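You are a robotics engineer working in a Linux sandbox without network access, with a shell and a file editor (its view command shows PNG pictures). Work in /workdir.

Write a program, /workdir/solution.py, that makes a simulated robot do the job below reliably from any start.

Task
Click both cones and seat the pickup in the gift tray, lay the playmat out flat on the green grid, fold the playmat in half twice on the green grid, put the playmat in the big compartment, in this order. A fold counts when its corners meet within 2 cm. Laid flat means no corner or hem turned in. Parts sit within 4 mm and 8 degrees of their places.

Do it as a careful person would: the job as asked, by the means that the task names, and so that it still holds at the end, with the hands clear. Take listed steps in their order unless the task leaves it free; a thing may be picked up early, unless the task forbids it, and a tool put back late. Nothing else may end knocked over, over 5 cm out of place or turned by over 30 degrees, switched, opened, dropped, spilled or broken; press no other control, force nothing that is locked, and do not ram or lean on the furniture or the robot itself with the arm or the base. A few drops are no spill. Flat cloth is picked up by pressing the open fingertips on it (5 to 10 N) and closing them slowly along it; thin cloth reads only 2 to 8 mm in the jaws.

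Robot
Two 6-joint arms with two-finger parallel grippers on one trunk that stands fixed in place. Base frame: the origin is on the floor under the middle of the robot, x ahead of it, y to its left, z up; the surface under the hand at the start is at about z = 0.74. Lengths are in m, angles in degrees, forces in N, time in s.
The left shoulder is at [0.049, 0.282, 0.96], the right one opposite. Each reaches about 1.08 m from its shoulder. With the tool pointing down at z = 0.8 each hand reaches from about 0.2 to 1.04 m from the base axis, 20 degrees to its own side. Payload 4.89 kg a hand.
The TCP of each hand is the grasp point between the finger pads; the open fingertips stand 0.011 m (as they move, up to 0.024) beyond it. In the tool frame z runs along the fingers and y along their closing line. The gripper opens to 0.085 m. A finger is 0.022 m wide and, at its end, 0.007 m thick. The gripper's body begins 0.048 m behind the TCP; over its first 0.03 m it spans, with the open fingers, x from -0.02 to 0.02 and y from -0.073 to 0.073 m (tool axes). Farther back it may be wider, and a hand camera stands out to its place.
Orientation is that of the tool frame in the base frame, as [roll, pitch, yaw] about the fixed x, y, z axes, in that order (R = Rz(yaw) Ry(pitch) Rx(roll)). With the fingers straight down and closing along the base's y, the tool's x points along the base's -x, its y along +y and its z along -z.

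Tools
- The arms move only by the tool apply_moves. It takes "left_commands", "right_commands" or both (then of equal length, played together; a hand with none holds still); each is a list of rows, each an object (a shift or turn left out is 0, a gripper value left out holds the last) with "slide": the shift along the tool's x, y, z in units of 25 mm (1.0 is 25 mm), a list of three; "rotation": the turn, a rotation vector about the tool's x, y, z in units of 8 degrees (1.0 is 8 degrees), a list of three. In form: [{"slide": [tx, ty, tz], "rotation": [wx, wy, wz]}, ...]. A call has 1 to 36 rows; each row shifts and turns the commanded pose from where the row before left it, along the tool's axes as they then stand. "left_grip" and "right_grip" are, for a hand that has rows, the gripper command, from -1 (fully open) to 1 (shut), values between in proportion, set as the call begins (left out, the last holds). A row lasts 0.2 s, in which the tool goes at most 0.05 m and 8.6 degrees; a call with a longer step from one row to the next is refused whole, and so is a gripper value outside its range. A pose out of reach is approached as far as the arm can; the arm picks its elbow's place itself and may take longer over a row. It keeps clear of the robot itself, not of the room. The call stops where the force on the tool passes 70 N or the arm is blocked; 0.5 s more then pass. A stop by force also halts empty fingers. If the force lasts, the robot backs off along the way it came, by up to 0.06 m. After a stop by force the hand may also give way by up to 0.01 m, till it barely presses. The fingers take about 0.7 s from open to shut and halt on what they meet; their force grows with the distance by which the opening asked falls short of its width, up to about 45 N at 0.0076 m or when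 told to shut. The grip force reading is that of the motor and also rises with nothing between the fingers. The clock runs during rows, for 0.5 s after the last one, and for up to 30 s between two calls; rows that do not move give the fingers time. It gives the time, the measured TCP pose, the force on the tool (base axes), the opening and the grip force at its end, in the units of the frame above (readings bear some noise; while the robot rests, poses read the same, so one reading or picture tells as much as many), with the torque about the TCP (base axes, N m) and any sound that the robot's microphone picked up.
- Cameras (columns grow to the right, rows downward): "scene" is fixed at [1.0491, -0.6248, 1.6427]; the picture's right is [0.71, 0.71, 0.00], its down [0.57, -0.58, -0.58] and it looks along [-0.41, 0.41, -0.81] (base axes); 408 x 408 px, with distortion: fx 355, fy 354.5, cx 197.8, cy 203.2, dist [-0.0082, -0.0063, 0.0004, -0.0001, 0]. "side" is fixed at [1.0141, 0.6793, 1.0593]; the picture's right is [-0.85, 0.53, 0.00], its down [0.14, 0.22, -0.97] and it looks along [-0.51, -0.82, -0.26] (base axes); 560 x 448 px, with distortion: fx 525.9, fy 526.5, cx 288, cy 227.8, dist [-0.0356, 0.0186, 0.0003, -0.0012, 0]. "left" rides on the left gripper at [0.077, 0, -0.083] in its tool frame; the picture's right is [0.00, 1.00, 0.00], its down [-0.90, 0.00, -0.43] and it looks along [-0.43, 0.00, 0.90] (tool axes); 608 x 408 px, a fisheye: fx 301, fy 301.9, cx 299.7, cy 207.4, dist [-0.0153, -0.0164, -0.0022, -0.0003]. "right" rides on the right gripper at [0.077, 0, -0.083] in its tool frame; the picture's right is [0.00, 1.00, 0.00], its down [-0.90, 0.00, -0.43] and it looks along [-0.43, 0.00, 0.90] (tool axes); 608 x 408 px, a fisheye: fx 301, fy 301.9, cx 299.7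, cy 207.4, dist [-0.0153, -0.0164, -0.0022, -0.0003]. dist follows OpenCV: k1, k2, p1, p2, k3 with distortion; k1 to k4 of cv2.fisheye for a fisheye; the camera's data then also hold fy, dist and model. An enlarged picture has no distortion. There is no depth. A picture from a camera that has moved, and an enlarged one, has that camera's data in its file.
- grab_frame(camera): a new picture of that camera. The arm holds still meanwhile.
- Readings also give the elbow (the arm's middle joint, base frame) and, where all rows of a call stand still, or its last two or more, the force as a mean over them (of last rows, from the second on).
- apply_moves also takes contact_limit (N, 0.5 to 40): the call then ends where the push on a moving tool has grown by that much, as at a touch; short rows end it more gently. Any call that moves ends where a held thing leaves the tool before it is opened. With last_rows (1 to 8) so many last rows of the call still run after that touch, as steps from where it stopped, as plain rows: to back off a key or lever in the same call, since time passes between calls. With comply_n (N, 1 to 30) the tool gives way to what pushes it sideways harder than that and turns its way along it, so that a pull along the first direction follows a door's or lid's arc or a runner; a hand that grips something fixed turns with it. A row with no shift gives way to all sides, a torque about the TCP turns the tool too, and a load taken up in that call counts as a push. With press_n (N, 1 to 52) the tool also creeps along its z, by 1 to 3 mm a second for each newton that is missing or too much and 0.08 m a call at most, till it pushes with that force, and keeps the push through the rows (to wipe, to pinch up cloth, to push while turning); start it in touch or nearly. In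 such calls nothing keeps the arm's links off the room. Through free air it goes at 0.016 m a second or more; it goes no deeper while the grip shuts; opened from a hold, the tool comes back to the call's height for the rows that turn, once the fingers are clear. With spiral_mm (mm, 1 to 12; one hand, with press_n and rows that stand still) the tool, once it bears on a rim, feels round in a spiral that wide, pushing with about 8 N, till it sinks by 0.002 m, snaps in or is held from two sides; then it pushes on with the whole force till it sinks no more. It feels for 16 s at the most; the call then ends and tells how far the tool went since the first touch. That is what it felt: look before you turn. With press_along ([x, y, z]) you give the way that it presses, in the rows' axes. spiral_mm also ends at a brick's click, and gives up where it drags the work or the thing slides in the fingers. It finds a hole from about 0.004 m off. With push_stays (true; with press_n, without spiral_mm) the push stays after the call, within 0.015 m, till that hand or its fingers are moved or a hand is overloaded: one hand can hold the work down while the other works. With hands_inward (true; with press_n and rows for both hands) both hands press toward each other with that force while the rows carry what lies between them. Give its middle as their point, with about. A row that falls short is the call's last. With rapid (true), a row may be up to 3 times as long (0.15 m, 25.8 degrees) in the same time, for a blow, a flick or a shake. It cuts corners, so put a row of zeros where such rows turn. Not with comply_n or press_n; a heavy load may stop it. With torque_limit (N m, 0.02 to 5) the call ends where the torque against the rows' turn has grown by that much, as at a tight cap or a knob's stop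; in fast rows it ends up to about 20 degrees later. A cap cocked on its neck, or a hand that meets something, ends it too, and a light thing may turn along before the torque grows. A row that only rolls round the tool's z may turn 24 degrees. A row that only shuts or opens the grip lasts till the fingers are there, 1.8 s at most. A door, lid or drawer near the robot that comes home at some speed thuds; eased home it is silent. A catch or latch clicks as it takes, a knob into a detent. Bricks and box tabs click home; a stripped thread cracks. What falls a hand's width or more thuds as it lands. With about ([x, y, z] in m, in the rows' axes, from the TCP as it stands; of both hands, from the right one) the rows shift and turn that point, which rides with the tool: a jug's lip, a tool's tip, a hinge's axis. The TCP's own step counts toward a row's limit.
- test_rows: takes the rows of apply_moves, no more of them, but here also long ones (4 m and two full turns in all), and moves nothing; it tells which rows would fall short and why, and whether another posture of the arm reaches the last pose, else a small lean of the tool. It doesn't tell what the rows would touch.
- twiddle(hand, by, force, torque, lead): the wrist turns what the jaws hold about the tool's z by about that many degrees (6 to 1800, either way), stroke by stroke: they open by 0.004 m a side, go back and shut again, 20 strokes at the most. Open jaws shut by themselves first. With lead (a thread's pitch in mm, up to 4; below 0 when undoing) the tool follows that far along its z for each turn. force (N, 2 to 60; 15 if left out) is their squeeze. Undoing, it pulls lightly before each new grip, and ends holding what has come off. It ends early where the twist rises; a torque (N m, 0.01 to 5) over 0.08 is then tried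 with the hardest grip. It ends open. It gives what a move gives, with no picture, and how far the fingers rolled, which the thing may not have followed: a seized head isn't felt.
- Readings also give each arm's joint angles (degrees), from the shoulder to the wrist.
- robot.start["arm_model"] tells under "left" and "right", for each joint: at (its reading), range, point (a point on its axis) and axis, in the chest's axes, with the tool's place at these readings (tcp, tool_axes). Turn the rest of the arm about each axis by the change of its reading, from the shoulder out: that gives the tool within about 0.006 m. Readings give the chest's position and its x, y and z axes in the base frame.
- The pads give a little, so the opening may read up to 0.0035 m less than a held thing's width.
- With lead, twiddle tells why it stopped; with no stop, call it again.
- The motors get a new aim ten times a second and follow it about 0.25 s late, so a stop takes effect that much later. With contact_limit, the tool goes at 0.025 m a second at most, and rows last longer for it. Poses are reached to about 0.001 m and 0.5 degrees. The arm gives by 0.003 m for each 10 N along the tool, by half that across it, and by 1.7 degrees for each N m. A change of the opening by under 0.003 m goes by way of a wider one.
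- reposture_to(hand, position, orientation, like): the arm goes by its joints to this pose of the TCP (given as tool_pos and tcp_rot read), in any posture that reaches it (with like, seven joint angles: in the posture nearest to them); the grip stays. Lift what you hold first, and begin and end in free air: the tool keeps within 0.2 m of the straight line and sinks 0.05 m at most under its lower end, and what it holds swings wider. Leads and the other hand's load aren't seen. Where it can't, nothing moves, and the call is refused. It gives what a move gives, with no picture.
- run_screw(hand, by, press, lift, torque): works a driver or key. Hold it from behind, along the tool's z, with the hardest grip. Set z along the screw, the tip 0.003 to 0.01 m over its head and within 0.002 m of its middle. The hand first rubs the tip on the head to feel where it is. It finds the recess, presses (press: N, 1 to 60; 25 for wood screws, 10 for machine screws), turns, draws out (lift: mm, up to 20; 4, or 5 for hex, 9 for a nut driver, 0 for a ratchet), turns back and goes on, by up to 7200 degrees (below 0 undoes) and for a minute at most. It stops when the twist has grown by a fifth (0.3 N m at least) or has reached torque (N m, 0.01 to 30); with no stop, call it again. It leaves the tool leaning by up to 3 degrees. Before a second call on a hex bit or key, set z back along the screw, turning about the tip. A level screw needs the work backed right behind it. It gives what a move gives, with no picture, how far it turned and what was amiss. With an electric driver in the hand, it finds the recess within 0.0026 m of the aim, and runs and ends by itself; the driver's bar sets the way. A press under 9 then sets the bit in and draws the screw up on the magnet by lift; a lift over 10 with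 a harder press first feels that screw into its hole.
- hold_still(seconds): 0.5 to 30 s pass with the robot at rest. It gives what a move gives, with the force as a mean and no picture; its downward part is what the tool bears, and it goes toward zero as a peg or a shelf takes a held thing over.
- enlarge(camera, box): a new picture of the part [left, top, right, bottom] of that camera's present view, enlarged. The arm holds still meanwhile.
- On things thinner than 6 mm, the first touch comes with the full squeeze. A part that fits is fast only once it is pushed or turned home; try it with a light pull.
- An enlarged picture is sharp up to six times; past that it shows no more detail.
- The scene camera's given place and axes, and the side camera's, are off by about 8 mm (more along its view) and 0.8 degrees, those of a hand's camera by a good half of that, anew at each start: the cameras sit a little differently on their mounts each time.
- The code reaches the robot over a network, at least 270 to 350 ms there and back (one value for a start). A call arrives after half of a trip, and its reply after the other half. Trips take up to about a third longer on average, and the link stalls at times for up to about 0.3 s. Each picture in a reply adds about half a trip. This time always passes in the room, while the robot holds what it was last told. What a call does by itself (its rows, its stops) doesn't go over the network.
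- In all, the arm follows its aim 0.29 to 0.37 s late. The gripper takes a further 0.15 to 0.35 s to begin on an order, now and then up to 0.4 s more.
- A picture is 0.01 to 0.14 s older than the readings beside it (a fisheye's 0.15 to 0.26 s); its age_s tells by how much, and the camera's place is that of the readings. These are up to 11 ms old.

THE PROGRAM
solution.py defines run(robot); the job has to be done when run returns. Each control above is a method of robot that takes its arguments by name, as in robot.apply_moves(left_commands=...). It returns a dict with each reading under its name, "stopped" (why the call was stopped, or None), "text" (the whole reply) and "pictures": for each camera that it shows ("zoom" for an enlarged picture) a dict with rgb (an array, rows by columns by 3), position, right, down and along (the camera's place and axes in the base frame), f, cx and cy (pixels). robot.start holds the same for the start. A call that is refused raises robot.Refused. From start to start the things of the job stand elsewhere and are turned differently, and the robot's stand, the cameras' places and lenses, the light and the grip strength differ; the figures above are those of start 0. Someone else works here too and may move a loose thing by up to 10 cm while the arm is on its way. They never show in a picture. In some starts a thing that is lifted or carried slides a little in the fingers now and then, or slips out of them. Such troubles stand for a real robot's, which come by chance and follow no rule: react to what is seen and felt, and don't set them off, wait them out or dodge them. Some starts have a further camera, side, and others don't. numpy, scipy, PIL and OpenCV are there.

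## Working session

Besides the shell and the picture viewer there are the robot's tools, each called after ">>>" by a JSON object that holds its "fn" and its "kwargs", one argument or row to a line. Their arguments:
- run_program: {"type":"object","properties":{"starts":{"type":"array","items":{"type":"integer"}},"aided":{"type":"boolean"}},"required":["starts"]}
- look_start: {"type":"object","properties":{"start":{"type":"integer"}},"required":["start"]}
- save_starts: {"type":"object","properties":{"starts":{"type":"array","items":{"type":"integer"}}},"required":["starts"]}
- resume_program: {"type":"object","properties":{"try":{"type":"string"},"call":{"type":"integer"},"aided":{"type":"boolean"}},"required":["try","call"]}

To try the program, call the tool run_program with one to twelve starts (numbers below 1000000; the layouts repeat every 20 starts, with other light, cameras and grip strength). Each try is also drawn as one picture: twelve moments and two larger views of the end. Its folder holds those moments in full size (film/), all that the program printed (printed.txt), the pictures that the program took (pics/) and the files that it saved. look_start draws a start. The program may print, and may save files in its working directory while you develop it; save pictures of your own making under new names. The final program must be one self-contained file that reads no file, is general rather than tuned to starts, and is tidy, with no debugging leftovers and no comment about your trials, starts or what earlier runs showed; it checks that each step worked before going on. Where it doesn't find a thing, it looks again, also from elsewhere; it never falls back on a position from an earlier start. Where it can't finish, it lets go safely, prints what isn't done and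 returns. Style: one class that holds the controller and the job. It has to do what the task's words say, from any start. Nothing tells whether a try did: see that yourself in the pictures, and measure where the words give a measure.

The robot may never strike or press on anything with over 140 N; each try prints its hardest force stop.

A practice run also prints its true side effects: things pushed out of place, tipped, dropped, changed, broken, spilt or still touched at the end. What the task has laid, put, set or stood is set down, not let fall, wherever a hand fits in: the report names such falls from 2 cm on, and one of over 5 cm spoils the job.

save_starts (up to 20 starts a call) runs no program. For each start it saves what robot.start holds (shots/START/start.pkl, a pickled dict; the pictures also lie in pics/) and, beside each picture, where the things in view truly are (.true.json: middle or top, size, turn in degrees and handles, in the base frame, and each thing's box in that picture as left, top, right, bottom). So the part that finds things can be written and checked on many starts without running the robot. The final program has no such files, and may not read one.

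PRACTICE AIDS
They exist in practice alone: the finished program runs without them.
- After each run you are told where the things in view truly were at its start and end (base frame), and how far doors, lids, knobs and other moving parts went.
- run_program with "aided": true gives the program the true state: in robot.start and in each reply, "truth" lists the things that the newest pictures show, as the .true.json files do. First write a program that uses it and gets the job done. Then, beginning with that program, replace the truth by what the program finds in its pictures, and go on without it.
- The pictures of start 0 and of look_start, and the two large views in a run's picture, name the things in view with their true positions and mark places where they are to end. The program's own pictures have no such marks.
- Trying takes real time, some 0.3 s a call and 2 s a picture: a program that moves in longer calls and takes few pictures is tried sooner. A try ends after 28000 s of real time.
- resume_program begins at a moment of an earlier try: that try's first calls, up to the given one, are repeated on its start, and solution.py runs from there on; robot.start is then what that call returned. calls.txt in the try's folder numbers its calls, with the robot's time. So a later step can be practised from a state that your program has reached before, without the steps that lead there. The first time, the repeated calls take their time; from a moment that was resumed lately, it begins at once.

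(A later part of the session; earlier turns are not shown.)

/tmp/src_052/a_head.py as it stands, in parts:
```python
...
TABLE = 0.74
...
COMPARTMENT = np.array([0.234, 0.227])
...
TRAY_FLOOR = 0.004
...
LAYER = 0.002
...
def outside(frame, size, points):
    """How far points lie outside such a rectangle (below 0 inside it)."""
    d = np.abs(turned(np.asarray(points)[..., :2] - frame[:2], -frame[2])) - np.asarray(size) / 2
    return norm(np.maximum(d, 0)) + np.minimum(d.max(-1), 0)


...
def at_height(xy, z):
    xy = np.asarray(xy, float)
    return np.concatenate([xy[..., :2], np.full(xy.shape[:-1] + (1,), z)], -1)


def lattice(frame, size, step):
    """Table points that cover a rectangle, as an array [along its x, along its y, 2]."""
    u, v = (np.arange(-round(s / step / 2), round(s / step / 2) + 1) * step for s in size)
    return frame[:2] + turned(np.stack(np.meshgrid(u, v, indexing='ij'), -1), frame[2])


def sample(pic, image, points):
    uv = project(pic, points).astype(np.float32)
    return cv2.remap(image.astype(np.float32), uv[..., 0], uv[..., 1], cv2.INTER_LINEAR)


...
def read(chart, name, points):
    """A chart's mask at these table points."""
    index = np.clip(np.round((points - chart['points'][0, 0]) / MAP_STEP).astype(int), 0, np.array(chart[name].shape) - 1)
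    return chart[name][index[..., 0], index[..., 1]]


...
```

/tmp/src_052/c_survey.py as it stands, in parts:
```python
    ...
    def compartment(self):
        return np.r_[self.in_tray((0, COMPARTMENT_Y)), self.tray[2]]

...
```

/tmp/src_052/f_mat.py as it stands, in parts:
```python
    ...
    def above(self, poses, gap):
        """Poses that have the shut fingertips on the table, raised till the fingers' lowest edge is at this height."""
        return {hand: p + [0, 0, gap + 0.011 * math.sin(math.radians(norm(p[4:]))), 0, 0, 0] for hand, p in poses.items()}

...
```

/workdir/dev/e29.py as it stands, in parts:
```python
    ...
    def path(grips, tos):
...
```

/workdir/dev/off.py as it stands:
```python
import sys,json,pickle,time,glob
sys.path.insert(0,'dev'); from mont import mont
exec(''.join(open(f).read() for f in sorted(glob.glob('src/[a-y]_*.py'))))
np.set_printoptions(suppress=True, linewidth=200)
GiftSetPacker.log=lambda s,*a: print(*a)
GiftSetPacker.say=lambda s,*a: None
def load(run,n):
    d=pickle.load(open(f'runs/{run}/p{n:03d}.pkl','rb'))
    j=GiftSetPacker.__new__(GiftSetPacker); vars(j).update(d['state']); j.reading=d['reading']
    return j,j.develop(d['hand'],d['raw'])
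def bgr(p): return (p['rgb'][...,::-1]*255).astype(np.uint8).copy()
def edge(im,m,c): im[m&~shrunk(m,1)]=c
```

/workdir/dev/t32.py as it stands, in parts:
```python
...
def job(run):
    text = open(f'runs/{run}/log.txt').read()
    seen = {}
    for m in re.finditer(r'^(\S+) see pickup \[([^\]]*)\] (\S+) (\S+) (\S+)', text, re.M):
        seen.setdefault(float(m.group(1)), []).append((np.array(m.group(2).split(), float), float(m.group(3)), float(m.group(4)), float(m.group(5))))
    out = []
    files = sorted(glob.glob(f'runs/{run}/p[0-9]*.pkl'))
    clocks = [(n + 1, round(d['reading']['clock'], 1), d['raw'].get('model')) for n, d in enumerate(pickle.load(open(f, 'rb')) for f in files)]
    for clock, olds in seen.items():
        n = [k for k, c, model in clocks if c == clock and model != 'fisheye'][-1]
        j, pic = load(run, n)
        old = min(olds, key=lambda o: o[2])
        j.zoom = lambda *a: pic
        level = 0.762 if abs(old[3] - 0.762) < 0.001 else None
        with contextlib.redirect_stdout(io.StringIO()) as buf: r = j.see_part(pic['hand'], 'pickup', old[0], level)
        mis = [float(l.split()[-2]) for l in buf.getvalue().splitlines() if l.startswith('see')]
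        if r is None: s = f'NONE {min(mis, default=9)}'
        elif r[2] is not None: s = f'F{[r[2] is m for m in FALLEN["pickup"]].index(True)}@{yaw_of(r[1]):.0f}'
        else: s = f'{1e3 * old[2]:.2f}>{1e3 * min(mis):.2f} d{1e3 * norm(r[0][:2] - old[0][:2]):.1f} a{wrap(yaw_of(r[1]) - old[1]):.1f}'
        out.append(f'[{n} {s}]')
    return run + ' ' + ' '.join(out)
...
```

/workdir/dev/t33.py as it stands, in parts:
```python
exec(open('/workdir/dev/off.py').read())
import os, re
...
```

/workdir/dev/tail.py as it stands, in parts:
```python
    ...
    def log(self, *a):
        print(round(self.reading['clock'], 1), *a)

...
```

>>> {"fn": "run_program", "kwargs": {
  "starts": [200,201,202,203,204,205,206,207,208,209,210,211]
}}

```text
start 200: the program ran to its end; ended at 504 s after 234 calls; force stops 0; side effects: none; picture: runs/052_start200/film.png
truly, at the start (base frame, m): gift tray middle [0.636, -0.456, 0.76], turned -161.0 degrees; mini pickup middle [0.458, 0.245, 0.753], turned -110.0 degrees; traffic cone middle [0.635, -0.048, 0.76], turned 138.0 degrees; traffic cone middle [0.498, 0.142, 0.76], turned -6.0 degrees; playmat middle [0.842, 0.239, 0.76], its own corners [[0.79, 0.345, 0.745], [0.774, 0.167, 0.746], [0.895, 0.133, 0.778], [0.919, 0.321, 0.745]], 29% lying open; green grid top [0.6, -0.09, 0.74], turned 90.0 degrees; big compartment top [0.648, -0.492, 0.744], turned -161.0 degrees; toy tray middle [0.559, 0.29, 0.746], turned -81.0 degrees; mat tray middle [0.841, 0.243, 0.757], turned -101.0 degrees; red plug middle [0.545, 0.483, 0.746], turned 0.0 degrees; green plug middle [0.595, 0.508, 0.746], turned 0.0 degrees
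truly, at the end (base frame, m): gift tray middle [0.637, -0.462, 0.76], turned -161.0 degrees; mini pickup middle [0.598, -0.356, 0.775], turned -161.0 degrees; traffic cone middle [0.525, -0.38, 0.79], turned 136.0 degrees; traffic cone middle [0.673, -0.329, 0.79], turned -8.0 degrees; playmat middle [0.639, -0.491, 0.749], its own corners [[0.532, -0.449, 0.746], [0.541, -0.454, 0.745], [0.54, -0.445, 0.75], [0.534, -0.449, 0.748]], 27% lying open; green grid top [0.6, -0.09, 0.74], turned 90.0 degrees; big compartment top [0.649, -0.499, 0.744], turned -161.0 degrees; yellow plug middle [0.445, 0.478, 0.746], turned 0.0 degrees; black plug middle [0.495, 0.525, 0.746], turned 0.0 degrees; red plug middle [0.545, 0.483, 0.746], turned 0.0 degrees; green plug middle [0.595, 0.508, 0.746], turned 0.0 degrees; toy tray middle [0.559, 0.29, 0.746], turned -81.0 degrees; supply switch middle [0.74, 0.57, 0.815], turned to -12.0 degrees (shut -12.0, open 12.0)
truly, parts that move: supply switch turns from -12 (shut) to 12 (open) degrees: -12 at the start, -12 to -12 on the way, -12 at the end

start 201: the program ran to its end; ended at 525 s after 235 calls; force stops 0; side effects: none; picture: runs/052_start201/film.png
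truly, at the start (base frame, m): gift tray middle [0.74, -0.462, 0.76], turned -163.0 degrees; mini pickup middle [0.562, 0.309, 0.753], turned 61.0 degrees; traffic cone middle [0.689, -0.042, 0.76], turned -100.0 degrees; traffic cone middle [0.58, 0.043, 0.76], turned -3.0 degrees; playmat middle [0.843, 0.22, 0.76], its own corners [[0.8, 0.329, 0.745], [0.768, 0.154, 0.746], [0.886, 0.109, 0.778], [0.926, 0.294, 0.745]], 29% lying open; green grid top [0.7, -0.09, 0.74], turned 90.0 degrees; big compartment top [0.751, -0.499, 0.744], turned -163.0 degrees; toy tray middle [0.662, 0.254, 0.746], turned -88.0 degrees; mat tray middle [0.842, 0.223, 0.757], turned -106.0 degrees; yellow plug middle [0.545, 0.477, 0.746], turned 0.0 degrees; red plug middle [0.645, 0.482, 0.746], turned 0.0 degrees; black plug middle [0.595, 0.525, 0.746], turned 0.0 degrees; green plug middle [0.695, 0.507, 0.746], turned 0.0 degrees
truly, at the end (base frame, m): gift tray middle [0.74, -0.468, 0.76], turned -163.0 degrees; mini pickup middle [0.705, -0.36, 0.775], turned -162.0 degrees; traffic cone middle [0.631, -0.382, 0.79], turned -101.0 degrees; traffic cone middle [0.78, -0.336, 0.79], turned 63.0 degrees; playmat middle [0.742, -0.496, 0.749], its own corners [[0.636, -0.454, 0.746], [0.647, -0.456, 0.745], [0.644, -0.449, 0.75], [0.641, -0.451, 0.748]], 27% lying open; green grid top [0.7, -0.09, 0.74], turned 90.0 degrees; big compartment top [0.751, -0.504, 0.744], turned -163.0 degrees; yellow plug middle [0.545, 0.477, 0.746], turned 0.0 degrees; black plug middle [0.595, 0.525, 0.746], turned 0.0 degrees; red plug middle [0.645, 0.482, 0.746], turned 0.0 degrees; green plug middle [0.695, 0.507, 0.746], turned 0.0 degrees; toy tray middle [0.662, 0.254, 0.746],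 turned -88.0 degrees
truly, parts that move: supply switch turns from -12 (shut) to 12 (open) degrees: -12 at the start, -12 to -12 on the way, -12 at the end

start 202: the program ran to its end; ended at 1056 s after 483 calls; force stops 0; side effects: none; picture: runs/052_start202/film.png
truly, at the start (base frame, m): gift tray middle [0.625, -0.431, 0.76], turned -109.0 degrees; mini pickup middle [0.469, 0.164, 0.753], turned -56.0 degrees; traffic cone middle [0.464, 0.363, 0.76], turned -154.0 degrees; traffic cone middle [0.427, -0.097, 0.76], turned -95.0 degrees; playmat middle [0.832, 0.215, 0.76], its own corners [[0.763, 0.311, 0.745], [0.776, 0.133, 0.746], [0.902, 0.119, 0.778], [0.894, 0.308, 0.745]], 29% lying open; green grid top [0.6, -0.09, 0.74], turned 90.0 degrees; big compartment top [0.661, -0.443, 0.744], turned -109.0 degrees; toy tray middle [0.565, 0.162, 0.746], turned -90.0 degrees; mat tray middle [0.831, 0.218, 0.757], turned -91.0 degrees; red plug middle [0.545, 0.483, 0.746], turned 0.0 degrees; yellow plug middle [0.445, 0.478, 0.746], turned 0.0 degrees
truly, at the end (base frame, m): gift tray middle [0.624, -0.431, 0.76], turned -108.0 degrees; mini pickup middle [0.517, -0.394, 0.775], turned -108.0 degrees; traffic cone middle [0.54, -0.321, 0.79], turned -163.0 degrees; traffic cone middle [0.491, -0.469, 0.79], turned -95.0 degrees; playmat middle [0.653, -0.465, 0.758], its own corners [[0.776, -0.399, 0.746], [0.757, -0.42, 0.747], [0.669, -0.422, 0.745], [0.686, -0.438, 0.745]], 25% lying open; green grid top [0.6, -0.09, 0.74], turned 90.0 degrees; big compartment top [0.661, -0.443, 0.744], turned -108.0 degrees; yellow plug middle [0.445, 0.478, 0.746], turned 0.0 degrees; black plug middle [0.495, 0.525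, 0.746], turned 0.0 degrees; red plug middle [0.545, 0.483, 0.746], turned 0.0 degrees; green plug middle [0.595, 0.508, 0.746], turned 0.0 degrees; supply switch middle [0.74, 0.57, 0.815], turned to -12.0 degrees (shut -12.0, open 12.0)
truly, parts that move: supply switch turns from -12 (shut) to 12 (open) degrees: -12 at the start, -12 to -12 on the way, -12 at the end

start 203: the program ran to its end; ended at 1167 s after 592 calls; force stops 0; side effects: none; picture: runs/052_start203/film.png
truly, at the start (base frame, m): gift tray middle [0.718, -0.3, 0.76], turned 165.0 degrees; mini pickup middle [0.546, 0.255, 0.753], turned -139.0 degrees; traffic cone middle [0.531, -0.047, 0.76], turned 118.0 degrees; traffic cone middle [0.669, 0.029, 0.76], turned -146.0 degrees; playmat middle [0.834, 0.337, 0.76], its own corners [[0.755, 0.424, 0.745], [0.788, 0.248, 0.746], [0.914, 0.249, 0.778], [0.885, 0.436, 0.745]], 29% lying open; green grid top [0.7, 0.01, 0.74], turned 90.0 degrees; big compartment top [0.708, -0.337, 0.744], turned 165.0 degrees; toy tray middle [0.642, 0.395, 0.746], turned -89.0 degrees; yellow plug middle [0.545, 0.577, 0.746], turned 0.0 degrees; mat tray middle [0.832, 0.339, 0.757], turned -85.0 degrees; red plug middle [0.645, 0.582, 0.746], turned 0.0 degrees; black plug middle [0.595, 0.625, 0.746], turned 0.0 degrees
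truly, at the end (base frame, m): gift tray middle [0.724, -0.3, 0.76], turned 165.0 degrees; mini pickup middle [0.753, -0.189, 0.775], turned 165.0 degrees; traffic cone middle [0.829, -0.211, 0.79], turned 117.0 degrees; traffic cone middle [0.679, -0.17, 0.79], turned -146.0 degrees; playmat middle [0.711, -0.326, 0.75], its own corners [[0.646, -0.237, 0.746], [0.65, -0.243, 0.745], [0.654, -0.237, 0.757], [0.652, -0.237, 0.755]], 26% lying open; green grid top [0.7, 0.01, 0.74], turned 90.0 degrees; big compartment top [0.713, -0.338, 0.744], turned 165.0 degrees; yellow plug middle [0.545, 0.577, 0.746], turned 0.0 degrees; black plug middle [0.595, 0.625, 0.746], turned 0.0 degrees; red plug middle [0.645, 0.582, 0.746], turned 0.0 degrees; toy tray middle [0.642, 0.395, 0.746], turned -89.0 degrees; green plug middle [0.695, 0.607, 0.746], turned 0.0 degrees
truly, parts that move: supply switch turns from -12 (shut) to 12 (open) degrees: -12 at the start, -12 to -12 on the way, -12 at the end

start 204: the program ran to its end; ended at 493 s after 239 calls; force stops 0; side effects: none; picture: runs/052_start204/film.png
truly, at the start (base frame, m): gift tray middle [0.599, -0.481, 0.76], turned -149.0 degrees; mini pickup middle [0.625, 0.15, 0.753], turned -100.0 degrees; traffic cone middle [0.472, 0.492, 0.76], turned 62.0 degrees; traffic cone middle [0.623, 0.017, 0.76], turned -91.0 degrees; playmat middle [0.78, 0.327, 0.76], its own corners [[0.709, 0.421, 0.745], [0.726, 0.243, 0.746], [0.852, 0.232, 0.778], [0.84, 0.421, 0.745]], 29% lying open; green grid top [0.6, 0.01, 0.74], turned 90.0 degrees; big compartment top [0.619, -0.514, 0.744], turned -149.0 degrees; toy tray middle [0.507, 0.379, 0.746], turned -70.0 degrees; mat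 tray middle [0.779, 0.33, 0.757], turned -90.0 degrees; red plug middle [0.545, 0.582, 0.746], turned 0.0 degrees; yellow plug middle [0.445, 0.577, 0.746], turned 0.0 degrees; green plug middle [0.595, 0.607, 0.746], turned 0.0 degrees
truly, at the end (base frame, m): gift tray middle [0.6, -0.481, 0.76], turned -149.0 degrees; mini pickup middle [0.543, -0.383, 0.775], turned -149.0 degrees; traffic cone middle [0.475, -0.424, 0.79], turned 137.0 degrees; traffic cone middle [0.609, -0.344, 0.79], turned -91.0 degrees; playmat middle [0.612, -0.504, 0.749], its own corners [[0.498, -0.487, 0.745], [0.507, -0.492, 0.745], [0.508, -0.478, 0.751], [0.504, -0.481, 0.748]], 27% lying open; green grid top [0.6, 0.01, 0.74], turned 90.0 degrees; big compartment top [0.62, -0.515, 0.744], turned -149.0 degrees; yellow plug middle [0.445, 0.577, 0.746], turned 0.0 degrees; black plug middle [0.495, 0.625, 0.746], turned 0.0 degrees; red plug middle [0.545, 0.582, 0.746], turned 0.0 degrees; toy tray middle [0.507, 0.379, 0.746], turned -70.0 degrees; green plug middle [0.595, 0.607, 0.746], turned 0.0 degrees; supply switch middle [0.741, 0.67, 0.815], turned to -12.0 degrees (shut -12.0, open 12.0)
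truly, parts that move: supply switch turns from -12 (shut) to 12 (open) degrees: -12 at the start, -12 to -12 on the way, -12 at the end

start 205: the program ran to its end; ended at 525 s after 254 calls; force stops 0; side effects: none; picture: runs/052_start205/film.png
truly, at the start (base frame, m): gift tray middle [0.533, -0.251, 0.76], turned 43.0 degrees; mini pickup middle [0.515, 0.097, 0.753], turned 82.0 degrees; traffic cone middle [0.506, 0.02, 0.76], turned 158.0 degrees; traffic cone middle [0.511, 0.424, 0.764], turned -141.0 degrees; playmat middle [0.743, 0.285, 0.76], its own corners [[0.74, 0.403, 0.745], [0.651, 0.248, 0.746], [0.747, 0.166, 0.778], [0.846, 0.327, 0.745]], 29% lying open; green grid top [0.55, 0.01, 0.74], turned 90.0 degrees; big compartment top [0.507, -0.223, 0.744], turned 43.0 degrees; mat tray middle [0.744, 0.288, 0.757], turned -125.0 degrees; toy tray middle [0.496, 0.355, 0.746], turned -84.0 degrees; supply switch middle [0.691, 0.67, 0.815], turned to -12.0 degrees (shut -12.0, open 12.0); red plug middle [0.495, 0.582, 0.746], turned 0.0 degrees; green plug middle [0.545, 0.607, 0.746], turned 0.0 degrees; black plug middle [0.445, 0.625, 0.746], turned 0.0 degrees; yellow plug middle [0.395, 0.577, 0.746], turned 0.0 degrees
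truly, at the end (base frame, m): gift tray middle [0.531, -0.254, 0.76], turned 42.0 degrees; mini pickup middle [0.608, -0.337, 0.775], turned 42.0 degrees; traffic cone middle [0.665, -0.286, 0.79], turned 149.0 degrees; traffic cone middle [0.55, -0.391, 0.79], turned -69.0 degrees; playmat middle [0.508, -0.218, 0.75], its own corners [[0.498, -0.109, 0.746], [0.498, -0.115, 0.745], [0.506, -0.111, 0.756], [0.5, -0.107, 0.748]], 27% lying open; green grid top [0.55, 0.01, 0.74], turned 90.0 degrees; big compartment top [0.505, -0.226, 0.744], turned 42.0 degrees; yellow plug middle [0.395, 0.577, 0.746], turned 0.0 degrees; red plug middle [0.495, 0.582, 0.746], turned 0.0 degrees; black plug middle [0.445, 0.625, 0.746], turned 0.0 degrees; green plug middle [0.545, 0.607, 0.746], turned 0.0 degrees; toy tray middle [0.496, 0.355, 0.746], turned -84.0 degrees; supply switch middle [0.691, 0.67, 0.815], turned to -12.0 degrees (shut -12.0, open 12.0)
truly, parts that move: supply switch turns from -12 (shut) to 12 (open) degrees: -12 at the start, -12 to -12 on the way, -12 at the end

start 206: the program ran to its end; ended at 489 s after 232 calls; force stops 0; side effects: none; picture: runs/052_start206/film.png
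truly, at the start (base frame, m): gift tray middle [0.682, -0.251, 0.76], turned -31.0 degrees; mini pickup middle [0.471, 0.204, 0.753], turned -97.0 degrees; traffic cone middle [0.629, -0.016, 0.76], turned -57.0 degrees; traffic cone middle [0.513, 0.023, 0.76], turned 76.0 degrees; playmat middle [0.857, 0.272, 0.76], its own corners [[0.796, 0.373, 0.745], [0.795, 0.194, 0.746], [0.919, 0.17, 0.778], [0.926, 0.36, 0.745]], 29% lying open; green grid top [0.65, -0.04, 0.74], turned 90.0 degrees; big compartment top [0.702, -0.218, 0.744], turned -31.0 degrees; toy tray middle [0.601, 0.331, 0.746], turned -78.0 degrees; yellow plug middle [0.495, 0.527, 0.746], turned 0.0 degrees; red plug middle [0.595, 0.532, 0.746], turned 0.0 degrees; black plug middle [0.545, 0.575, 0.746], turned 0.0 degrees; green plug middle [0.645, 0.557, 0.746], turned 0.0 degrees
truly, at the end (base frame, m): gift tray middle [0.684, -0.254, 0.76], turned -30.0 degrees; mini pickup middle [0.629, -0.353, 0.775], turned -30.0 degrees; traffic cone middle [0.56, -0.314, 0.79], turned -58.0 degrees; traffic cone middle [0.695, -0.392, 0.79], turned 77.0 degrees; playmat middle [0.71, -0.205, 0.752], its own corners [[0.673, -0.104, 0.746], [0.673, -0.109, 0.745], [0.675, -0.105, 0.75], [0.67, -0.104, 0.747]], 26% lying open; green grid top [0.65, -0.04, 0.74], turned 90.0 degrees; big compartment top [0.704, -0.221, 0.744], turned -30.0 degrees; yellow plug middle [0.495, 0.527, 0.746], turned 0.0 degrees; black plug middle [0.545, 0.575, 0.746], turned 0.0 degrees; red plug middle [0.595, 0.532, 0.746], turned 0.0 degrees; green plug middle [0.645, 0.557, 0.746], turned 0.0 degrees; toy tray middle [0.601, 0.331, 0.746], turned -78.0 degrees; supply switch middle [0.791, 0.62, 0.815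], turned to -12.0 degrees (shut -12.0, open 12.0)
truly, parts that move: supply switch turns from -12 (shut) to 12 (open) degrees: -12 at the start, -12 to -12 on the way, -12 at the end

start 207: the program ran to its end; ended at 506 s after 248 calls; force stops 0; side effects: none; picture: runs/052_start207/film.png
truly, at the start (base frame, m): gift tray middle [0.651, -0.386, 0.76], turned 20.0 degrees; mini pickup middle [0.582, -0.023, 0.753], turned -90.0 degrees; traffic cone middle [0.669, -0.146, 0.76], turned -173.0 degrees; traffic cone middle [0.611, -0.144, 0.76], turned -142.0 degrees; playmat middle [0.863, 0.141, 0.76], its own corners [[0.829, 0.254, 0.745], [0.784, 0.081, 0.746], [0.898, 0.028, 0.778], [0.952, 0.209, 0.745]], 29% lying open; green grid top [0.65, -0.14, 0.74], turned 90.0 degrees; big compartment top [0.637, -0.349, 0.744], turned 20.0 degrees; toy tray middle [0.64, 0.241, 0.746], turned -86.0 degrees; mat tray middle [0.863, 0.145, 0.757], turned -110.0 degrees; red plug middle [0.595, 0.432, 0.746], turned 0.0 degrees; yellow plug middle [0.495, 0.427, 0.746], turned 0.0 degrees; green plug middle [0.645, 0.457, 0.746], turned 0.0 degrees; black plug middle [0.545, 0.475, 0.746], turned 0.0 degrees; supply switch middle [0.791, 0.52, 0.815], turned to -12.0 degrees (shut -12.0, open 12.0)
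truly, at the end (base frame, m): gift tray middle [0.646, -0.385, 0.76], turned 19.0 degrees; mini pickup middle [0.685, -0.491, 0.775], turned 19.0 degrees; traffic cone middle [0.611, -0.518, 0.79], turned -171.0 degrees; traffic cone middle [0.758, -0.466, 0.79], turned -141.0 degrees; playmat middle [0.621, -0.336, 0.748], its own corners [[0.516, -0.294, 0.745], [0.522, -0.301, 0.745], [0.528, -0.285, 0.75], [0.519, -0.292, 0.748]], 27% lying open; green grid top [0.65, -0.14, 0.74], turned 90.0 degrees; big compartment top [0.633, -0.348, 0.744], turned 19.0 degrees; yellow plug middle [0.495, 0.427, 0.746], turned 0.0 degrees; black plug middle [0.545, 0.475, 0.746], turned 0.0 degrees; red plug middle [0.595, 0.432, 0.746], turned 0.0 degrees; green plug middle [0.645, 0.457, 0.746], turned 0.0 degrees; supply switch middle [0.791, 0.52, 0.815], turned to -12.0 degrees (shut -12.0, open 12.0); toy tray middle [0.64, 0.241, 0.746], turned -86.0 degrees
truly, parts that move: supply switch turns from -12 (shut) to 12 (open) degrees: -12 at the start, -12 to -12 on the way, -12 at the end

start 208: the program ran to its end; ended at 910 s after 448 calls; force stops 0; side effects: none; picture: runs/052_start208/film.png
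truly, at the start (base frame, m): gift tray middle [0.597, -0.211, 0.76], turned -105.0 degrees; mini pickup middle [0.534, 0.012, 0.753], turned 41.0 degrees; traffic cone middle [0.488, 0.31, 0.76], turned -104.0 degrees; traffic cone middle [0.542, 0.101, 0.76], turned 13.0 degrees; playmat middle [0.82, 0.234, 0.76], its own corners [[0.737, 0.319, 0.745], [0.777, 0.144, 0.746], [0.903, 0.149, 0.778], [0.867, 0.335, 0.745]], 29% lying open; green grid top [0.6, -0.09, 0.74], turned 90.0 degrees; big compartment top [0.634, -0.221, 0.744], turned -105.0 degrees; toy tray middle [0.593, 0.247, 0.746], turned -90.0 degrees; red plug middle [0.545, 0.482, 0.746], turned 0.0 degrees; green plug middle [0.595, 0.507, 0.746], turned 0.0 degrees; yellow plug middle [0.445, 0.477, 0.746], turned 0.0 degrees; supply switch middle [0.741, 0.57, 0.815], turned to -12.0 degrees (shut -12.0, open 12.0); mat tray middle [0.818, 0.237, 0.757], turned -83.0 degrees; black plug middle [0.495, 0.525, 0.746], turned 0.0 degrees
truly, at the end (base frame, m): gift tray middle [0.596, -0.208, 0.76], turned -105.0 degrees; mini pickup middle [0.485, -0.181, 0.775], turned -105.0 degrees; traffic cone middle [0.466, -0.255, 0.79], turned -104.0 degrees; traffic cone middle [0.506, -0.104, 0.79], turned 3.0 degrees; playmat middle [0.646, -0.224, 0.749], its own corners [[0.742, -0.169, 0.761], [0.709, -0.188, 0.745], [0.737, -0.169, 0.764], [0.735, -0.159, 0.757]], 27% lying open; green grid top [0.6, -0.09, 0.74], turned 90.0 degrees; big compartment top [0.633, -0.218, 0.744], turned -105.0 degrees; yellow plug middle [0.445, 0.477, 0.746], turned 0.0 degrees; black plug middle [0.495, 0.525, 0.746], turned 0.0 degrees; red plug middle [0.545, 0.482, 0.746], turned 0.0 degrees; green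 plug middle [0.595, 0.507, 0.746], turned 0.0 degrees; supply switch middle [0.741, 0.57, 0.815], turned to -12.0 degrees (shut -12.0, open 12.0); toy tray middle [0.593, 0.247, 0.746], turned -90.0 degrees
truly, parts that move: supply switch turns from -12 (shut) to 12 (open) degrees: -12 at the start, -12 to -12 on the way, -12 at the end

start 209: the program ran to its end; ended at 482 s after 223 calls; force stops 0; side effects: none; picture: runs/052_start209/film.png
truly, at the start (base frame, m): gift tray middle [0.599, -0.515, 0.76], turned -143.0 degrees; mini pickup middle [0.507, 0.151, 0.753], turned 2.0 degrees; traffic cone middle [0.423, -0.006, 0.76], turned -140.0 degrees; traffic cone middle [0.424, 0.362, 0.76], turned -148.0 degrees; playmat middle [0.782, 0.261, 0.76], its own corners [[0.674, 0.309, 0.745], [0.775, 0.162, 0.746], [0.89, 0.213, 0.778], [0.789, 0.372, 0.745]], 29% lying open; green grid top [0.55, -0.04, 0.74], turned 90.0 degrees; big compartment top [0.622, -0.546, 0.744], turned -143.0 degrees; mat tray middle [0.779, 0.263, 0.757], turned -61.0 degrees; toy tray middle [0.524, 0.281, 0.746], turned -99.0 degrees; supply switch middle [0.69, 0.62, 0.815], turned to -12.0 degrees (shut -12.0, open 12.0); green plug middle [0.545, 0.558, 0.746], turned 0.0 degrees; red plug middle [0.495, 0.533, 0.746], turned 0.0 degrees; black plug middle [0.445, 0.575, 0.746], turned 0.0 degrees; yellow plug middle [0.395, 0.528, 0.746], turned 0.0 degrees
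truly, at the end (base frame, m): gift tray middle [0.597, -0.515, 0.76], turned -143.0 degrees; mini pickup middle [0.528, -0.424, 0.775], turned -143.0 degrees; traffic cone middle [0.592, -0.377, 0.79], turned -137.0 degrees; traffic cone middle [0.467, -0.47, 0.79], turned -65.0 degrees; playmat middle [0.609, -0.54, 0.749], its own corners [[0.5, -0.532, 0.747], [0.506, -0.533, 0.745], [0.501, -0.533, 0.75], [0.5, -0.535, 0.747]], 27% lying open; green grid top [0.55, -0.04, 0.74], turned 90.0 degrees; big compartment top [0.62, -0.546, 0.744], turned -143.0 degrees; yellow plug middle [0.395, 0.528, 0.746], turned 0.0 degrees; black plug middle [0.445, 0.575, 0.746], turned 0.0 degrees; red plug middle [0.495, 0.533, 0.746], turned 0.0 degrees; green plug middle [0.545, 0.558, 0.746], turned 0.0 degrees; supply switch middle [0.69, 0.62, 0.815], turned to -12.0 degrees (shut -12.0, open 12.0); toy tray middle [0.524, 0.28, 0.746], turned -99.0 degrees
truly, parts that move: supply switch turns from -12 (shut) to 12 (open) degrees: -12 at the start, -12 to -12 on the way, -12 at the end

start 210: the program ran to its end; ended at 699 s after 373 calls; force stops 0; side effects: none; picture: runs/052_start210/film.png
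truly, at the start (base frame, m): gift tray middle [0.651, -0.315, 0.76], turned -24.0 degrees; mini pickup middle [0.51, 0.494, 0.753], turned 16.0 degrees; traffic cone middle [0.51, 0.03, 0.76], turned 170.0 degrees; traffic cone middle [0.508, 0.175, 0.76], turned 120.0 degrees; playmat middle [0.864, 0.277, 0.76], its own corners [[0.77, 0.347, 0.745], [0.837, 0.181, 0.746], [0.96, 0.206, 0.778], [0.895, 0.384, 0.745]], 29% lying open; green grid top [0.65, 0.01, 0.74], turned 90.0 degrees; big compartment top [0.666, -0.28, 0.744], turned -24.0 degrees; toy tray middle [0.604, 0.321, 0.746], turned -70.0 degrees
truly, at the end (base frame, m): gift tray middle [0.648, -0.316, 0.76], turned -24.0 degrees; mini pickup middle [0.603, -0.421, 0.775], turned -23.0 degrees; traffic cone middle [0.674, -0.452, 0.79], turned 170.0 degrees; traffic cone middle [0.531, -0.389, 0.79], turned 120.0 degrees; playmat middle [0.671, -0.264, 0.752], its own corners [[0.619, -0.171, 0.747], [0.62, -0.179, 0.745], [0.624, -0.17, 0.751], [0.617, -0.172, 0.748]], 25% lying open; green grid top [0.65, 0.01, 0.74], turned 90.0 degrees; big compartment top [0.664, -0.281, 0.744], turned -24.0 degrees; yellow plug middle [0.495, 0.577, 0.746], turned 0.0 degrees; black plug middle [0.545, 0.625, 0.746], turned 0.0 degrees; red plug middle [0.595, 0.582, 0.746], turned 0.0 degrees; green plug middle [0.645, 0.607, 0.746], turned 0.0 degrees; toy tray middle [0.604, 0.321, 0.746], turned -70.0 degrees
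truly, parts that move: supply switch turns from -12 (shut) to 12 (open) degrees: -12 at the start, -12 to -12 on the way, -12 at the end

start 211: the program ran to its end; ended at 1025 s after 491 calls; force stops 0; side effects: none; picture: runs/052_start211/film.png
truly, at the start (base frame, m): gift tray middle [0.643, -0.153, 0.76], turned 164.0 degrees; mini pickup middle [0.64, 0.133, 0.753], turned -47.0 degrees; traffic cone middle [0.708, 0.174, 0.76], turned 159.0 degrees; traffic cone middle [0.547, 0.268, 0.76], turned -67.0 degrees; playmat middle [0.921, 0.222, 0.76], its own corners [[0.885, 0.334, 0.745], [0.843, 0.161, 0.746], [0.957, 0.109, 0.778], [1.008, 0.291, 0.745]], 29% lying open; green grid top [0.7, -0.04, 0.74], turned 90.0 degrees; big compartment top [0.633, -0.19, 0.744], turned 164.0 degrees; toy tray middle [0.683, 0.326, 0.746], turned -85.0 degrees; yellow plug middle [0.545, 0.527, 0.746], turned 0.0 degrees; red plug middle [0.645, 0.532, 0.746], turned 0.0 degrees; black plug middle [0.595, 0.575, 0.746], turned 0.0 degrees; green plug middle [0.695, 0.557, 0.746], turned 0.0 degrees
truly, at the end (base frame, m): gift tray middle [0.644, -0.154, 0.76], turned 163.0 degrees; mini pickup middle [0.676, -0.045, 0.775], turned 163.0 degrees; traffic cone middle [0.602, -0.023, 0.79], turned 161.0 degrees; traffic cone middle [0.751, -0.067, 0.79], turned -68.0 degrees; playmat middle [0.645, -0.183, 0.754], its own corners [[0.576, -0.08, 0.745], [0.703, -0.102, 0.745], [0.571, -0.1, 0.762], [0.582, -0.08, 0.747]], 29% lying open; green grid top [0.7, -0.04, 0.74], turned 90.0 degrees; big compartment top [0.633, -0.191, 0.744], turned 163.0 degrees; yellow plug middle [0.545, 0.527, 0.746], turned 0.0 degrees; black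 plug middle [0.595, 0.575, 0.746], turned 0.0 degrees; red plug middle [0.645, 0.532, 0.746], turned 0.0 degrees; green plug middle [0.695, 0.557, 0.746], turned 0.0 degrees; toy tray middle [0.683, 0.326, 0.746], turned -85.0 degrees
truly, parts that move: supply switch turns from -12 (shut) to 12 (open) degrees: -12 at the start, -12 to -12 on the way, -12 at the end
```

```bash
cd /workdir; for s in $(seq 200 211); do echo "== $s: $(grep -E 'packed|Not done' runs/052_start$s/log.txt | cut -c1-200)"; grep -E "SLIP|START OVER|LAY DOWN|spread plan|folded|stowed [0-9]|stow plan|PROBLEM" runs/052_start$s/log.txt | cut -c1-130 | sed 's/{.*//' ; done
```

```text
== 200: The gift set is packed.
181.4 spread plan 0.32 24 0 (np.False_, -0.011, np.float64(123.93987682531863)) 
201.1 spread plan 0.12 24 0 (np.False_, -0.011, np.float64(132.79489638881856)) 
312.3 folded [[0.3, 0.174], [0.298, 0.177]] [0.06  0.063] [0.184 0.311]
372.2 folded [[0.157, 0.178], [0.144, 0.168]] [0.023 0.063] [0.162 0.183]
425.7 stow plan 19 [  0.636  -0.526 199.079]
474.4 stowed 3114 [0.154 0.179] -0.003
== 201: The gift set is packed.
215.6 spread plan 0.48 35 0 (np.False_, -0.011, np.float64(206.84350578567904)) 
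235.9 spread plan 0.38 34 0 (np.False_, -0.011, np.float64(113.7146637585565)) 
330.7 folded [[0.3, 0.175], [0.301, 0.178]] [0.062 0.065] [0.187 0.312]
390.9 folded [[0.15, 0.178], [0.141, 0.174]] [0.026 0.061] [0.157 0.185]
446.4 stow plan 17 [  0.74   -0.523 197.289]
494.3 stowed 3116 [0.155 0.181] -0.001
== 202: The gift set is packed.
178.8 spread plan 0.41 28 0 (np.False_, -0.011, np.float64(205.4625997136531)) 
197.7 spread plan 0.14 28 0 (np.False_, -0.011, np.float64(124.08949038030792)) 
311.4 folded [[0.292, 0.176], [0.295, 0.177]] [0.06  0.064] [0.186 0.308]
372.3 folded [[0.151, 0.178], [0.147, 0.172]] [0.024 0.062] [0.157 0.186]
443.0 stow plan -108 [  0.625  -0.501 251.577]
488.1 stowed 2022 [0.152 0.161] 0.001
488.1 START OVER
519.7 LAY DOWN None [0.085, 0.0034]
539.1 spread plan 1.9 -66 0 (np.False_, -0.011, np.float64(174.50393443730513)) 
560.9 spread plan 2.12 -58 0 (np.False_, -0.011, np.float64(184.2951117292817)) 
579.3 spread plan 2.06 -58 0 (np.False_, -0.011, np.float64(182.80196719469822)) 
629.7 spread plan 1.98 -239 -180 (np.True_, -0.011, np.float64(192.62311860379768)) 
647.0 SLIP stopped in row 3 (right hand): the held thing left the tool; the commanded pose is now the measured one
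652.8 spread plan 1.12 -266 -180 (np.False_, -0.011, np.float64(197.33038819207854)) 
672.2 spread plan 0.93 -266 -180 (np.False_, -0.011, np.float64(28.583147357947325)) 
715.9 spread plan 0.84 -263 -270 (np.False_, -0.011, np.float64(23.390461789683172)) 
734.5 spread plan 0.94 -264 -270 (np.False_, -0.011, np.float64(19.32357633162934)) 
855.0 folded [[0.298, 0.175], [0.291, 0.168]] [0.063 0.058] [0.179 0.312]
926.8 folded [[0.145, 0.173], [0.158, 0.174]] [0.027 0.073] [0.161 0.187]
967.3 SLIP stopped in row 3 (right hand): the held thing left the tool; the commanded pose is now the measured one
981.2 stow plan -109 [  0.625  -0.501 251.408]
1027.1 stowed 3100 [0.171 0.19 ] -0.013
== 203: The gift set is packed.
166.9 spread plan 0.99 27 0 (np.False_, -0.011, np.float64(141.987163957639)) 
184.2 spread plan 0.76 28 0 (np.False_, -0.011, np.float64(126.17147124267939)) 
312.9 spread plan 0.36 -178 -180 (np.False_, -0.011, np.float64(172.382022570506)) 
329.0 spread plan 0.36 -179 -180 (np.False_, -0.011, np.float64(174.8894817756714)) 
344.9 spread plan 0.34 -180 -180 (np.False_, -0.011, np.float64(179.2638986412146)) 
482.5 spread plan 0.16 1 0 (np.False_, -0.011, np.float64(174.73672332837398)) 
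606.2 spread plan 0.35 -179 -180 (np.False_, -0.011, np.float64(176.66845771432796)) 
622.2 spread plan 0.43 -180 -180 (np.False_, -0.011, np.float64(178.77693047042658)) 
638.0 spread plan 0.52 -182 -180 (np.False_, -0.011, np.float64(177.4517513045361)) 
779.3 spread plan 0.01 2 0 (np.False_, -0.011, np.float64(176.39695199680918)) 
954.9 folded [[0.293, 0.175], [0.298, 0.176]] [0.06  0.066] [0.185 0.31 ]
1025.4 folded [[0.15, 0.179], [0.147, 0.173]] [0.024 0.064] [0.156 0.185]
1092.6 stow plan -15 [  0.721  -0.414 165.04 ]
1138.3 stowed 3025 [0.154 0.177] 0.001
== 204: The gift set is packed.
195.5 spread plan 0.61 36 0 (np.False_, -0.011, np.float64(205.44379953293804)) 
215.1 spread plan 0.16 32 0 (np.False_, -0.011, np.float64(113.83966107390066)) 
324.7 folded [[0.301, 0.172], [0.297, 0.176]] [0.059 0.063] [0.18  0.311]
382.3 folded [[0.146, 0.178], [0.142, 0.17]] [0.024 0.064] [0.153 0.182]
432.2 stow plan 31 [  0.599  -0.481 211.047]
479.0 stowed 3064 [0.151 0.173] -0.001
== 205: The gift set is packed.
210.6 spread plan 0.68 30 0 (np.False_, -0.011, np.float64(209.55209002155553)) 
231.1 spread plan 0.29 29 0 (np.False_, -0.011, np.float64(120.27580747635491)) 
340.4 folded [[0.299, 0.173], [0.296, 0.177]] [0.059 0.064] [0.182 0.31 ]
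398.7 folded [[0.152, 0.178], [0.146, 0.173]] [0.024 0.062] [0.16  0.185]
448.4 stow plan -47 [ 0.529 -0.432 42.522]
495.3 stowed 3000 [0.152 0.183] -0.007
== 206: The gift set is packed.
171.3 spread plan 0.3 25 0 (np.False_, -0.011, np.float64(121.9968687496368)) 
190.3 spread plan 0.12 24 0 (np.False_, -0.011, np.float64(132.5577060005541)) 
304.6 folded [[0.291, 0.173], [0.296, 0.176]] [0.059 0.065] [0.185 0.308]
362.1 folded [[0.142, 0.177], [0.146, 0.173]] [0.024 0.061] [0.154 0.182]
414.1 stow plan -30 [  0.682  -0.483 329.592]
459.3 stowed 2944 [0.155 0.175] 0.004
== 207: The gift set is packed.
195.3 spread plan 0.59 33 0 (np.False_, -0.011, np.float64(211.26558873047247)) 
214.4 spread plan 0.33 32 0 (np.False_, -0.011, np.float64(115.85247381647491)) 
319.0 folded [[0.301, 0.173], [0.295, 0.178]] [0.059 0.064] [0.184 0.31 ]
376.6 folded [[0.149, 0.177], [0.147, 0.171]] [0.023 0.065] [0.157 0.187]
429.1 stow plan 20 [ 0.646 -0.572 19.76 ]
476.9 stowed 3127 [0.153 0.175] -0.001
== 208: Not done: folding and stowing the playmat, the last check of the parts (the playmat could not be laid flat).
115.6 SLIP stopped in row 10 (right hand): the held thing left the tool; the commanded pose is now the measured one
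216.5 spread plan 0.53 22 0 (np.False_, -0.011, np.float64(145.42219621671387)) 
235.4 spread plan 0.18 21 0 (np.False_, -0.011, np.float64(143.25334810532257)) 
285.4 spread plan 0.36 -196 -180 (np.False_, -0.011, np.float64(131.92339684923053)) 
475.5 folded [[0.295, 0.175], [0.296, 0.175]] [0.06  0.063] [0.183 0.311]
565.3 folded [[0.157, 0.177], [0.147, 0.162]] [0.024 0.061] [0.164 0.182]
585.1 SLIP stopped in row 3 (right hand): the held thing left the tool; the commanded pose is now the measured one
619.4 stow plan -105 [  0.596  -0.492 255.32 ]
667.9 stowed 3038 [0.153 0.187] 0.009
667.9 START OVER
691.9 LAY DOWN None [0.085, 0.0001]
718.5 LAY DOWN None [0.085, 0.0]
745.2 LAY DOWN None [0.0854, 0.0]
771.5 LAY DOWN None [0.0851, 0.0001]
798.1 LAY DOWN None [0.0846, 0.0]
824.5 LAY DOWN None [0.0849, 0.0001]
850.7 LAY DOWN None [0.0851, 0.0002]
877.1 LAY DOWN None [0.0849, 0.0]
906.6 PROBLEM Traceback (most recent call last):
== 209: The gift set is packed.
68.7 SLIP stopped in row 4 (right hand): the held thing left the tool; the commanded pose is now the measured one
196.9 spread plan 1.22 18 0 (np.False_, -0.011, np.float64(163.18230320784465)) 
216.6 spread plan 0.27 19 0 (np.False_, -0.011, np.float64(140.76758147119207)) 
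307.4 folded [[0.299, 0.174], [0.297, 0.173]] [0.061 0.063] [0.183 0.313]
366.5 folded [[0.148, 0.178], [0.144, 0.174]] [0.025 0.06 ] [0.155 0.184]
406.3 SLIP stopped in row 3 (right hand): the held thing left the tool; the commanded pose is now the measured one
420.2 stow plan 37 [  0.595  -0.514 216.891]
467.9 stowed 2996 [0.151 0.182] -0.005
== 210: Not done: folding and stowing the playmat, the last check of the parts (the playmat could not be laid flat).
192.8 spread plan 0.47 28 0 (np.False_, -0.011, np.float64(125.79294883774432)) 
210.7 spread plan 0.41 27 0 (np.False_, -0.011, np.float64(126.0769603927013)) 
297.7 folded [[0.303, 0.173], [0.295, 0.172]] [0.059 0.06 ] [0.181 0.312]
353.9 folded [[0.156, 0.179], [0.146, 0.167]] [0.025 0.061] [0.16  0.183]
404.0 stow plan -24 [  0.649  -0.428 336.166]
450.0 stowed 2874 [0.155 0.162] 0.003
450.0 START OVER
472.2 LAY DOWN None [0.0853, 0.0]
496.9 LAY DOWN None [0.0848, 0.0001]
521.9 LAY DOWN None [0.085, 0.0]
546.7 LAY DOWN None [0.0853, 0.0]
571.2 LAY DOWN None [0.0848, 0.0]
596.2 LAY DOWN None [0.0853, 0.0]
620.8 LAY DOWN None [0.0849, 0.0002]
645.1 LAY DOWN None [0.0849, 0.0]
669.6 LAY DOWN None [0.0847, 0.0]
695.3 PROBLEM Traceback (most recent call last):
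== 211: Not done: folding and stowing the playmat, the last check of the parts (the playmat could not be laid flat).
189.8 spread plan 0.46 26 0 (np.False_, -0.011, np.float64(218.72084888844097)) 
208.3 spread plan 0.14 26 0 (np.False_, -0.011, np.float64(126.63201467387955)) 
338.5 folded [[0.291, 0.165], [0.316, 0.178]] [0.062 0.064] [0.186 0.32 ]
338.5 START OVER
341.6 spread plan 1.36 -90 -180 (np.False_, -0.011, np.float64(7.883557623023449)) 
391.7 spread plan 0.86 -180 -180 (np.False_, -0.011, np.float64(170.76006267761937)) 
435.1 spread plan 1.06 -172 -180 (np.False_, -0.011, np.float64(165.9323446066654)) 
482.0 spread plan 1.69 88 0 (np.False_, -0.011, np.float64(197.59784539087534)) 
502.6 spread plan 1.72 -60 0 (np.False_, -0.011, np.float64(63.0279487689954)) 
520.9 spread plan 1.93 2 0 (np.False_, -0.011, np.float64(167.37591653798884)) 
573.0 spread plan 0.68 -211 -180 (np.False_, -0.011, np.float64(119.21287651150294)) 
713.1 folded [[0.3, 0.184], [0.299, 0.176]] [0.059 0.065] [0.188 0.321]
800.1 folded [[0.146, 0.172], [0.142, 0.181]] [0.025 0.065] [0.163 0.184]
850.9 stow plan -16 [  0.639  -0.471 163.693]
895.5 stowed 3193 [0.164 0.202] 0.001
895.5 START OVER
918.2 LAY DOWN None [0.0852, 0.0001]
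943.2 LAY DOWN None [0.0848, 0.0]
968.5 LAY DOWN None [0.085, 0.0]
993.6 LAY DOWN None [0.085, 0.0001]
1022.5 PROBLEM Traceback (most recent call last):
```

```bash
cd /workdir; cat > dev/a60.py <<'EOF'
"""Montage of the pictures in which lies_stowed looked at the compartment, as seen from above."""
exec(open('/workdir/dev/off.py').read())
import os, re
ims = []
for run in sorted(os.path.basename(r) for r in glob.glob(f'runs/{sys.argv[1]}_*')):
    times = [float(l.split()[0]) for l in open(f'runs/{run}/log.txt') if re.match(r'[0-9.]+ stowed [0-9]', l)]
    clocks = {int(f[-7:-4]): pickle.load(open(f, 'rb'))['reading']['clock'] for f in sorted(glob.glob(f'runs/{run}/p[0-9]*.pkl'))}
    for t in times:
        n = max(k for k, c in clocks.items() if abs(c - t) < 0.06)
        j, pic = load(run, n)
        frame = j.compartment()
        points = lattice(frame, COMPARTMENT + 0.06, 0.0008)
        im = (sample(pic, pic['rgb'], at_height(points, TABLE + TRAY_FLOOR + 4 * LAYER))[::-1, ::-1, ::-1] * 255).astype(np.uint8).copy()
        edge(im, (outside(frame, COMPARTMENT, points) < 0)[::-1, ::-1], (0, 0, 255))
        cv2.putText(im, f'{run} {n} {round(frame[2])}', (3, 14), 0, 0.5, (255, 0, 255))
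        ims.append(im)
while len(ims) % 5: ims.append(ims[0] * 0)
cv2.imwrite('view/v1.png', np.vstack([np.hstack(ims[k:k + 5]) for k in range(0, len(ims), 5)]))
EOF
python3 dev/a60.py 052; grep -E "pinched|heap" runs/052_start210/log.txt | tail -12 | cut -c1-200
```

```text
535.5 heap (array([  0.66836548,  -0.36732689, -15.25511932]), True)
546.7 pinched right [0.6694, -0.3665, 0.7952, -0.2, -0.1, 0.0003] F [-0.2, 0.1, -0.5] w 0.0 gf 30.7 []
560.1 heap (array([  0.66904068,  -0.36824116, -14.38139343]), True)
571.2 pinched right [0.6693, -0.3676, 0.7961, -0.2, -0.1, 0.0003] F [0.8, -0.2, -0.8] w 0.0 gf 30.7 []
584.6 heap (array([  0.66910613,  -0.36861545, -15.42215729]), True)
596.2 pinched right [0.6692, -0.3684, 0.7941, -0.1999, 0.0997, -0.1003] F [-0.4, -0.1, -1.2] w 0.0 gf 29.1 []
609.6 heap (array([  0.66927075,  -0.36796188, -14.62088776]), True)
620.8 pinched right [0.6688, -0.3686, 0.7957, 0.3001, -0.1005, 0.0995] F [0.4, -0.3, 0.4] w 0.0002 gf 31.7 []
634.2 heap (array([  0.66914421,  -0.36753976, -15.42215729]), True)
645.1 pinched right [0.6675, -0.3683, 0.7973, 0.2007, 0.4007, -0.1986] F [0.6, 0.0, 0.1] w 0.0 gf 29.0 []
658.5 heap (array([  0.66882759,  -0.3681249 , -15.42215729]), True)
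669.6 pinched right [0.6687, -0.3685, 0.7957, -0.0, 0.0, -0.0] F [0.5, -0.2, 0.4] w 0.0 gf 31.2 []
```

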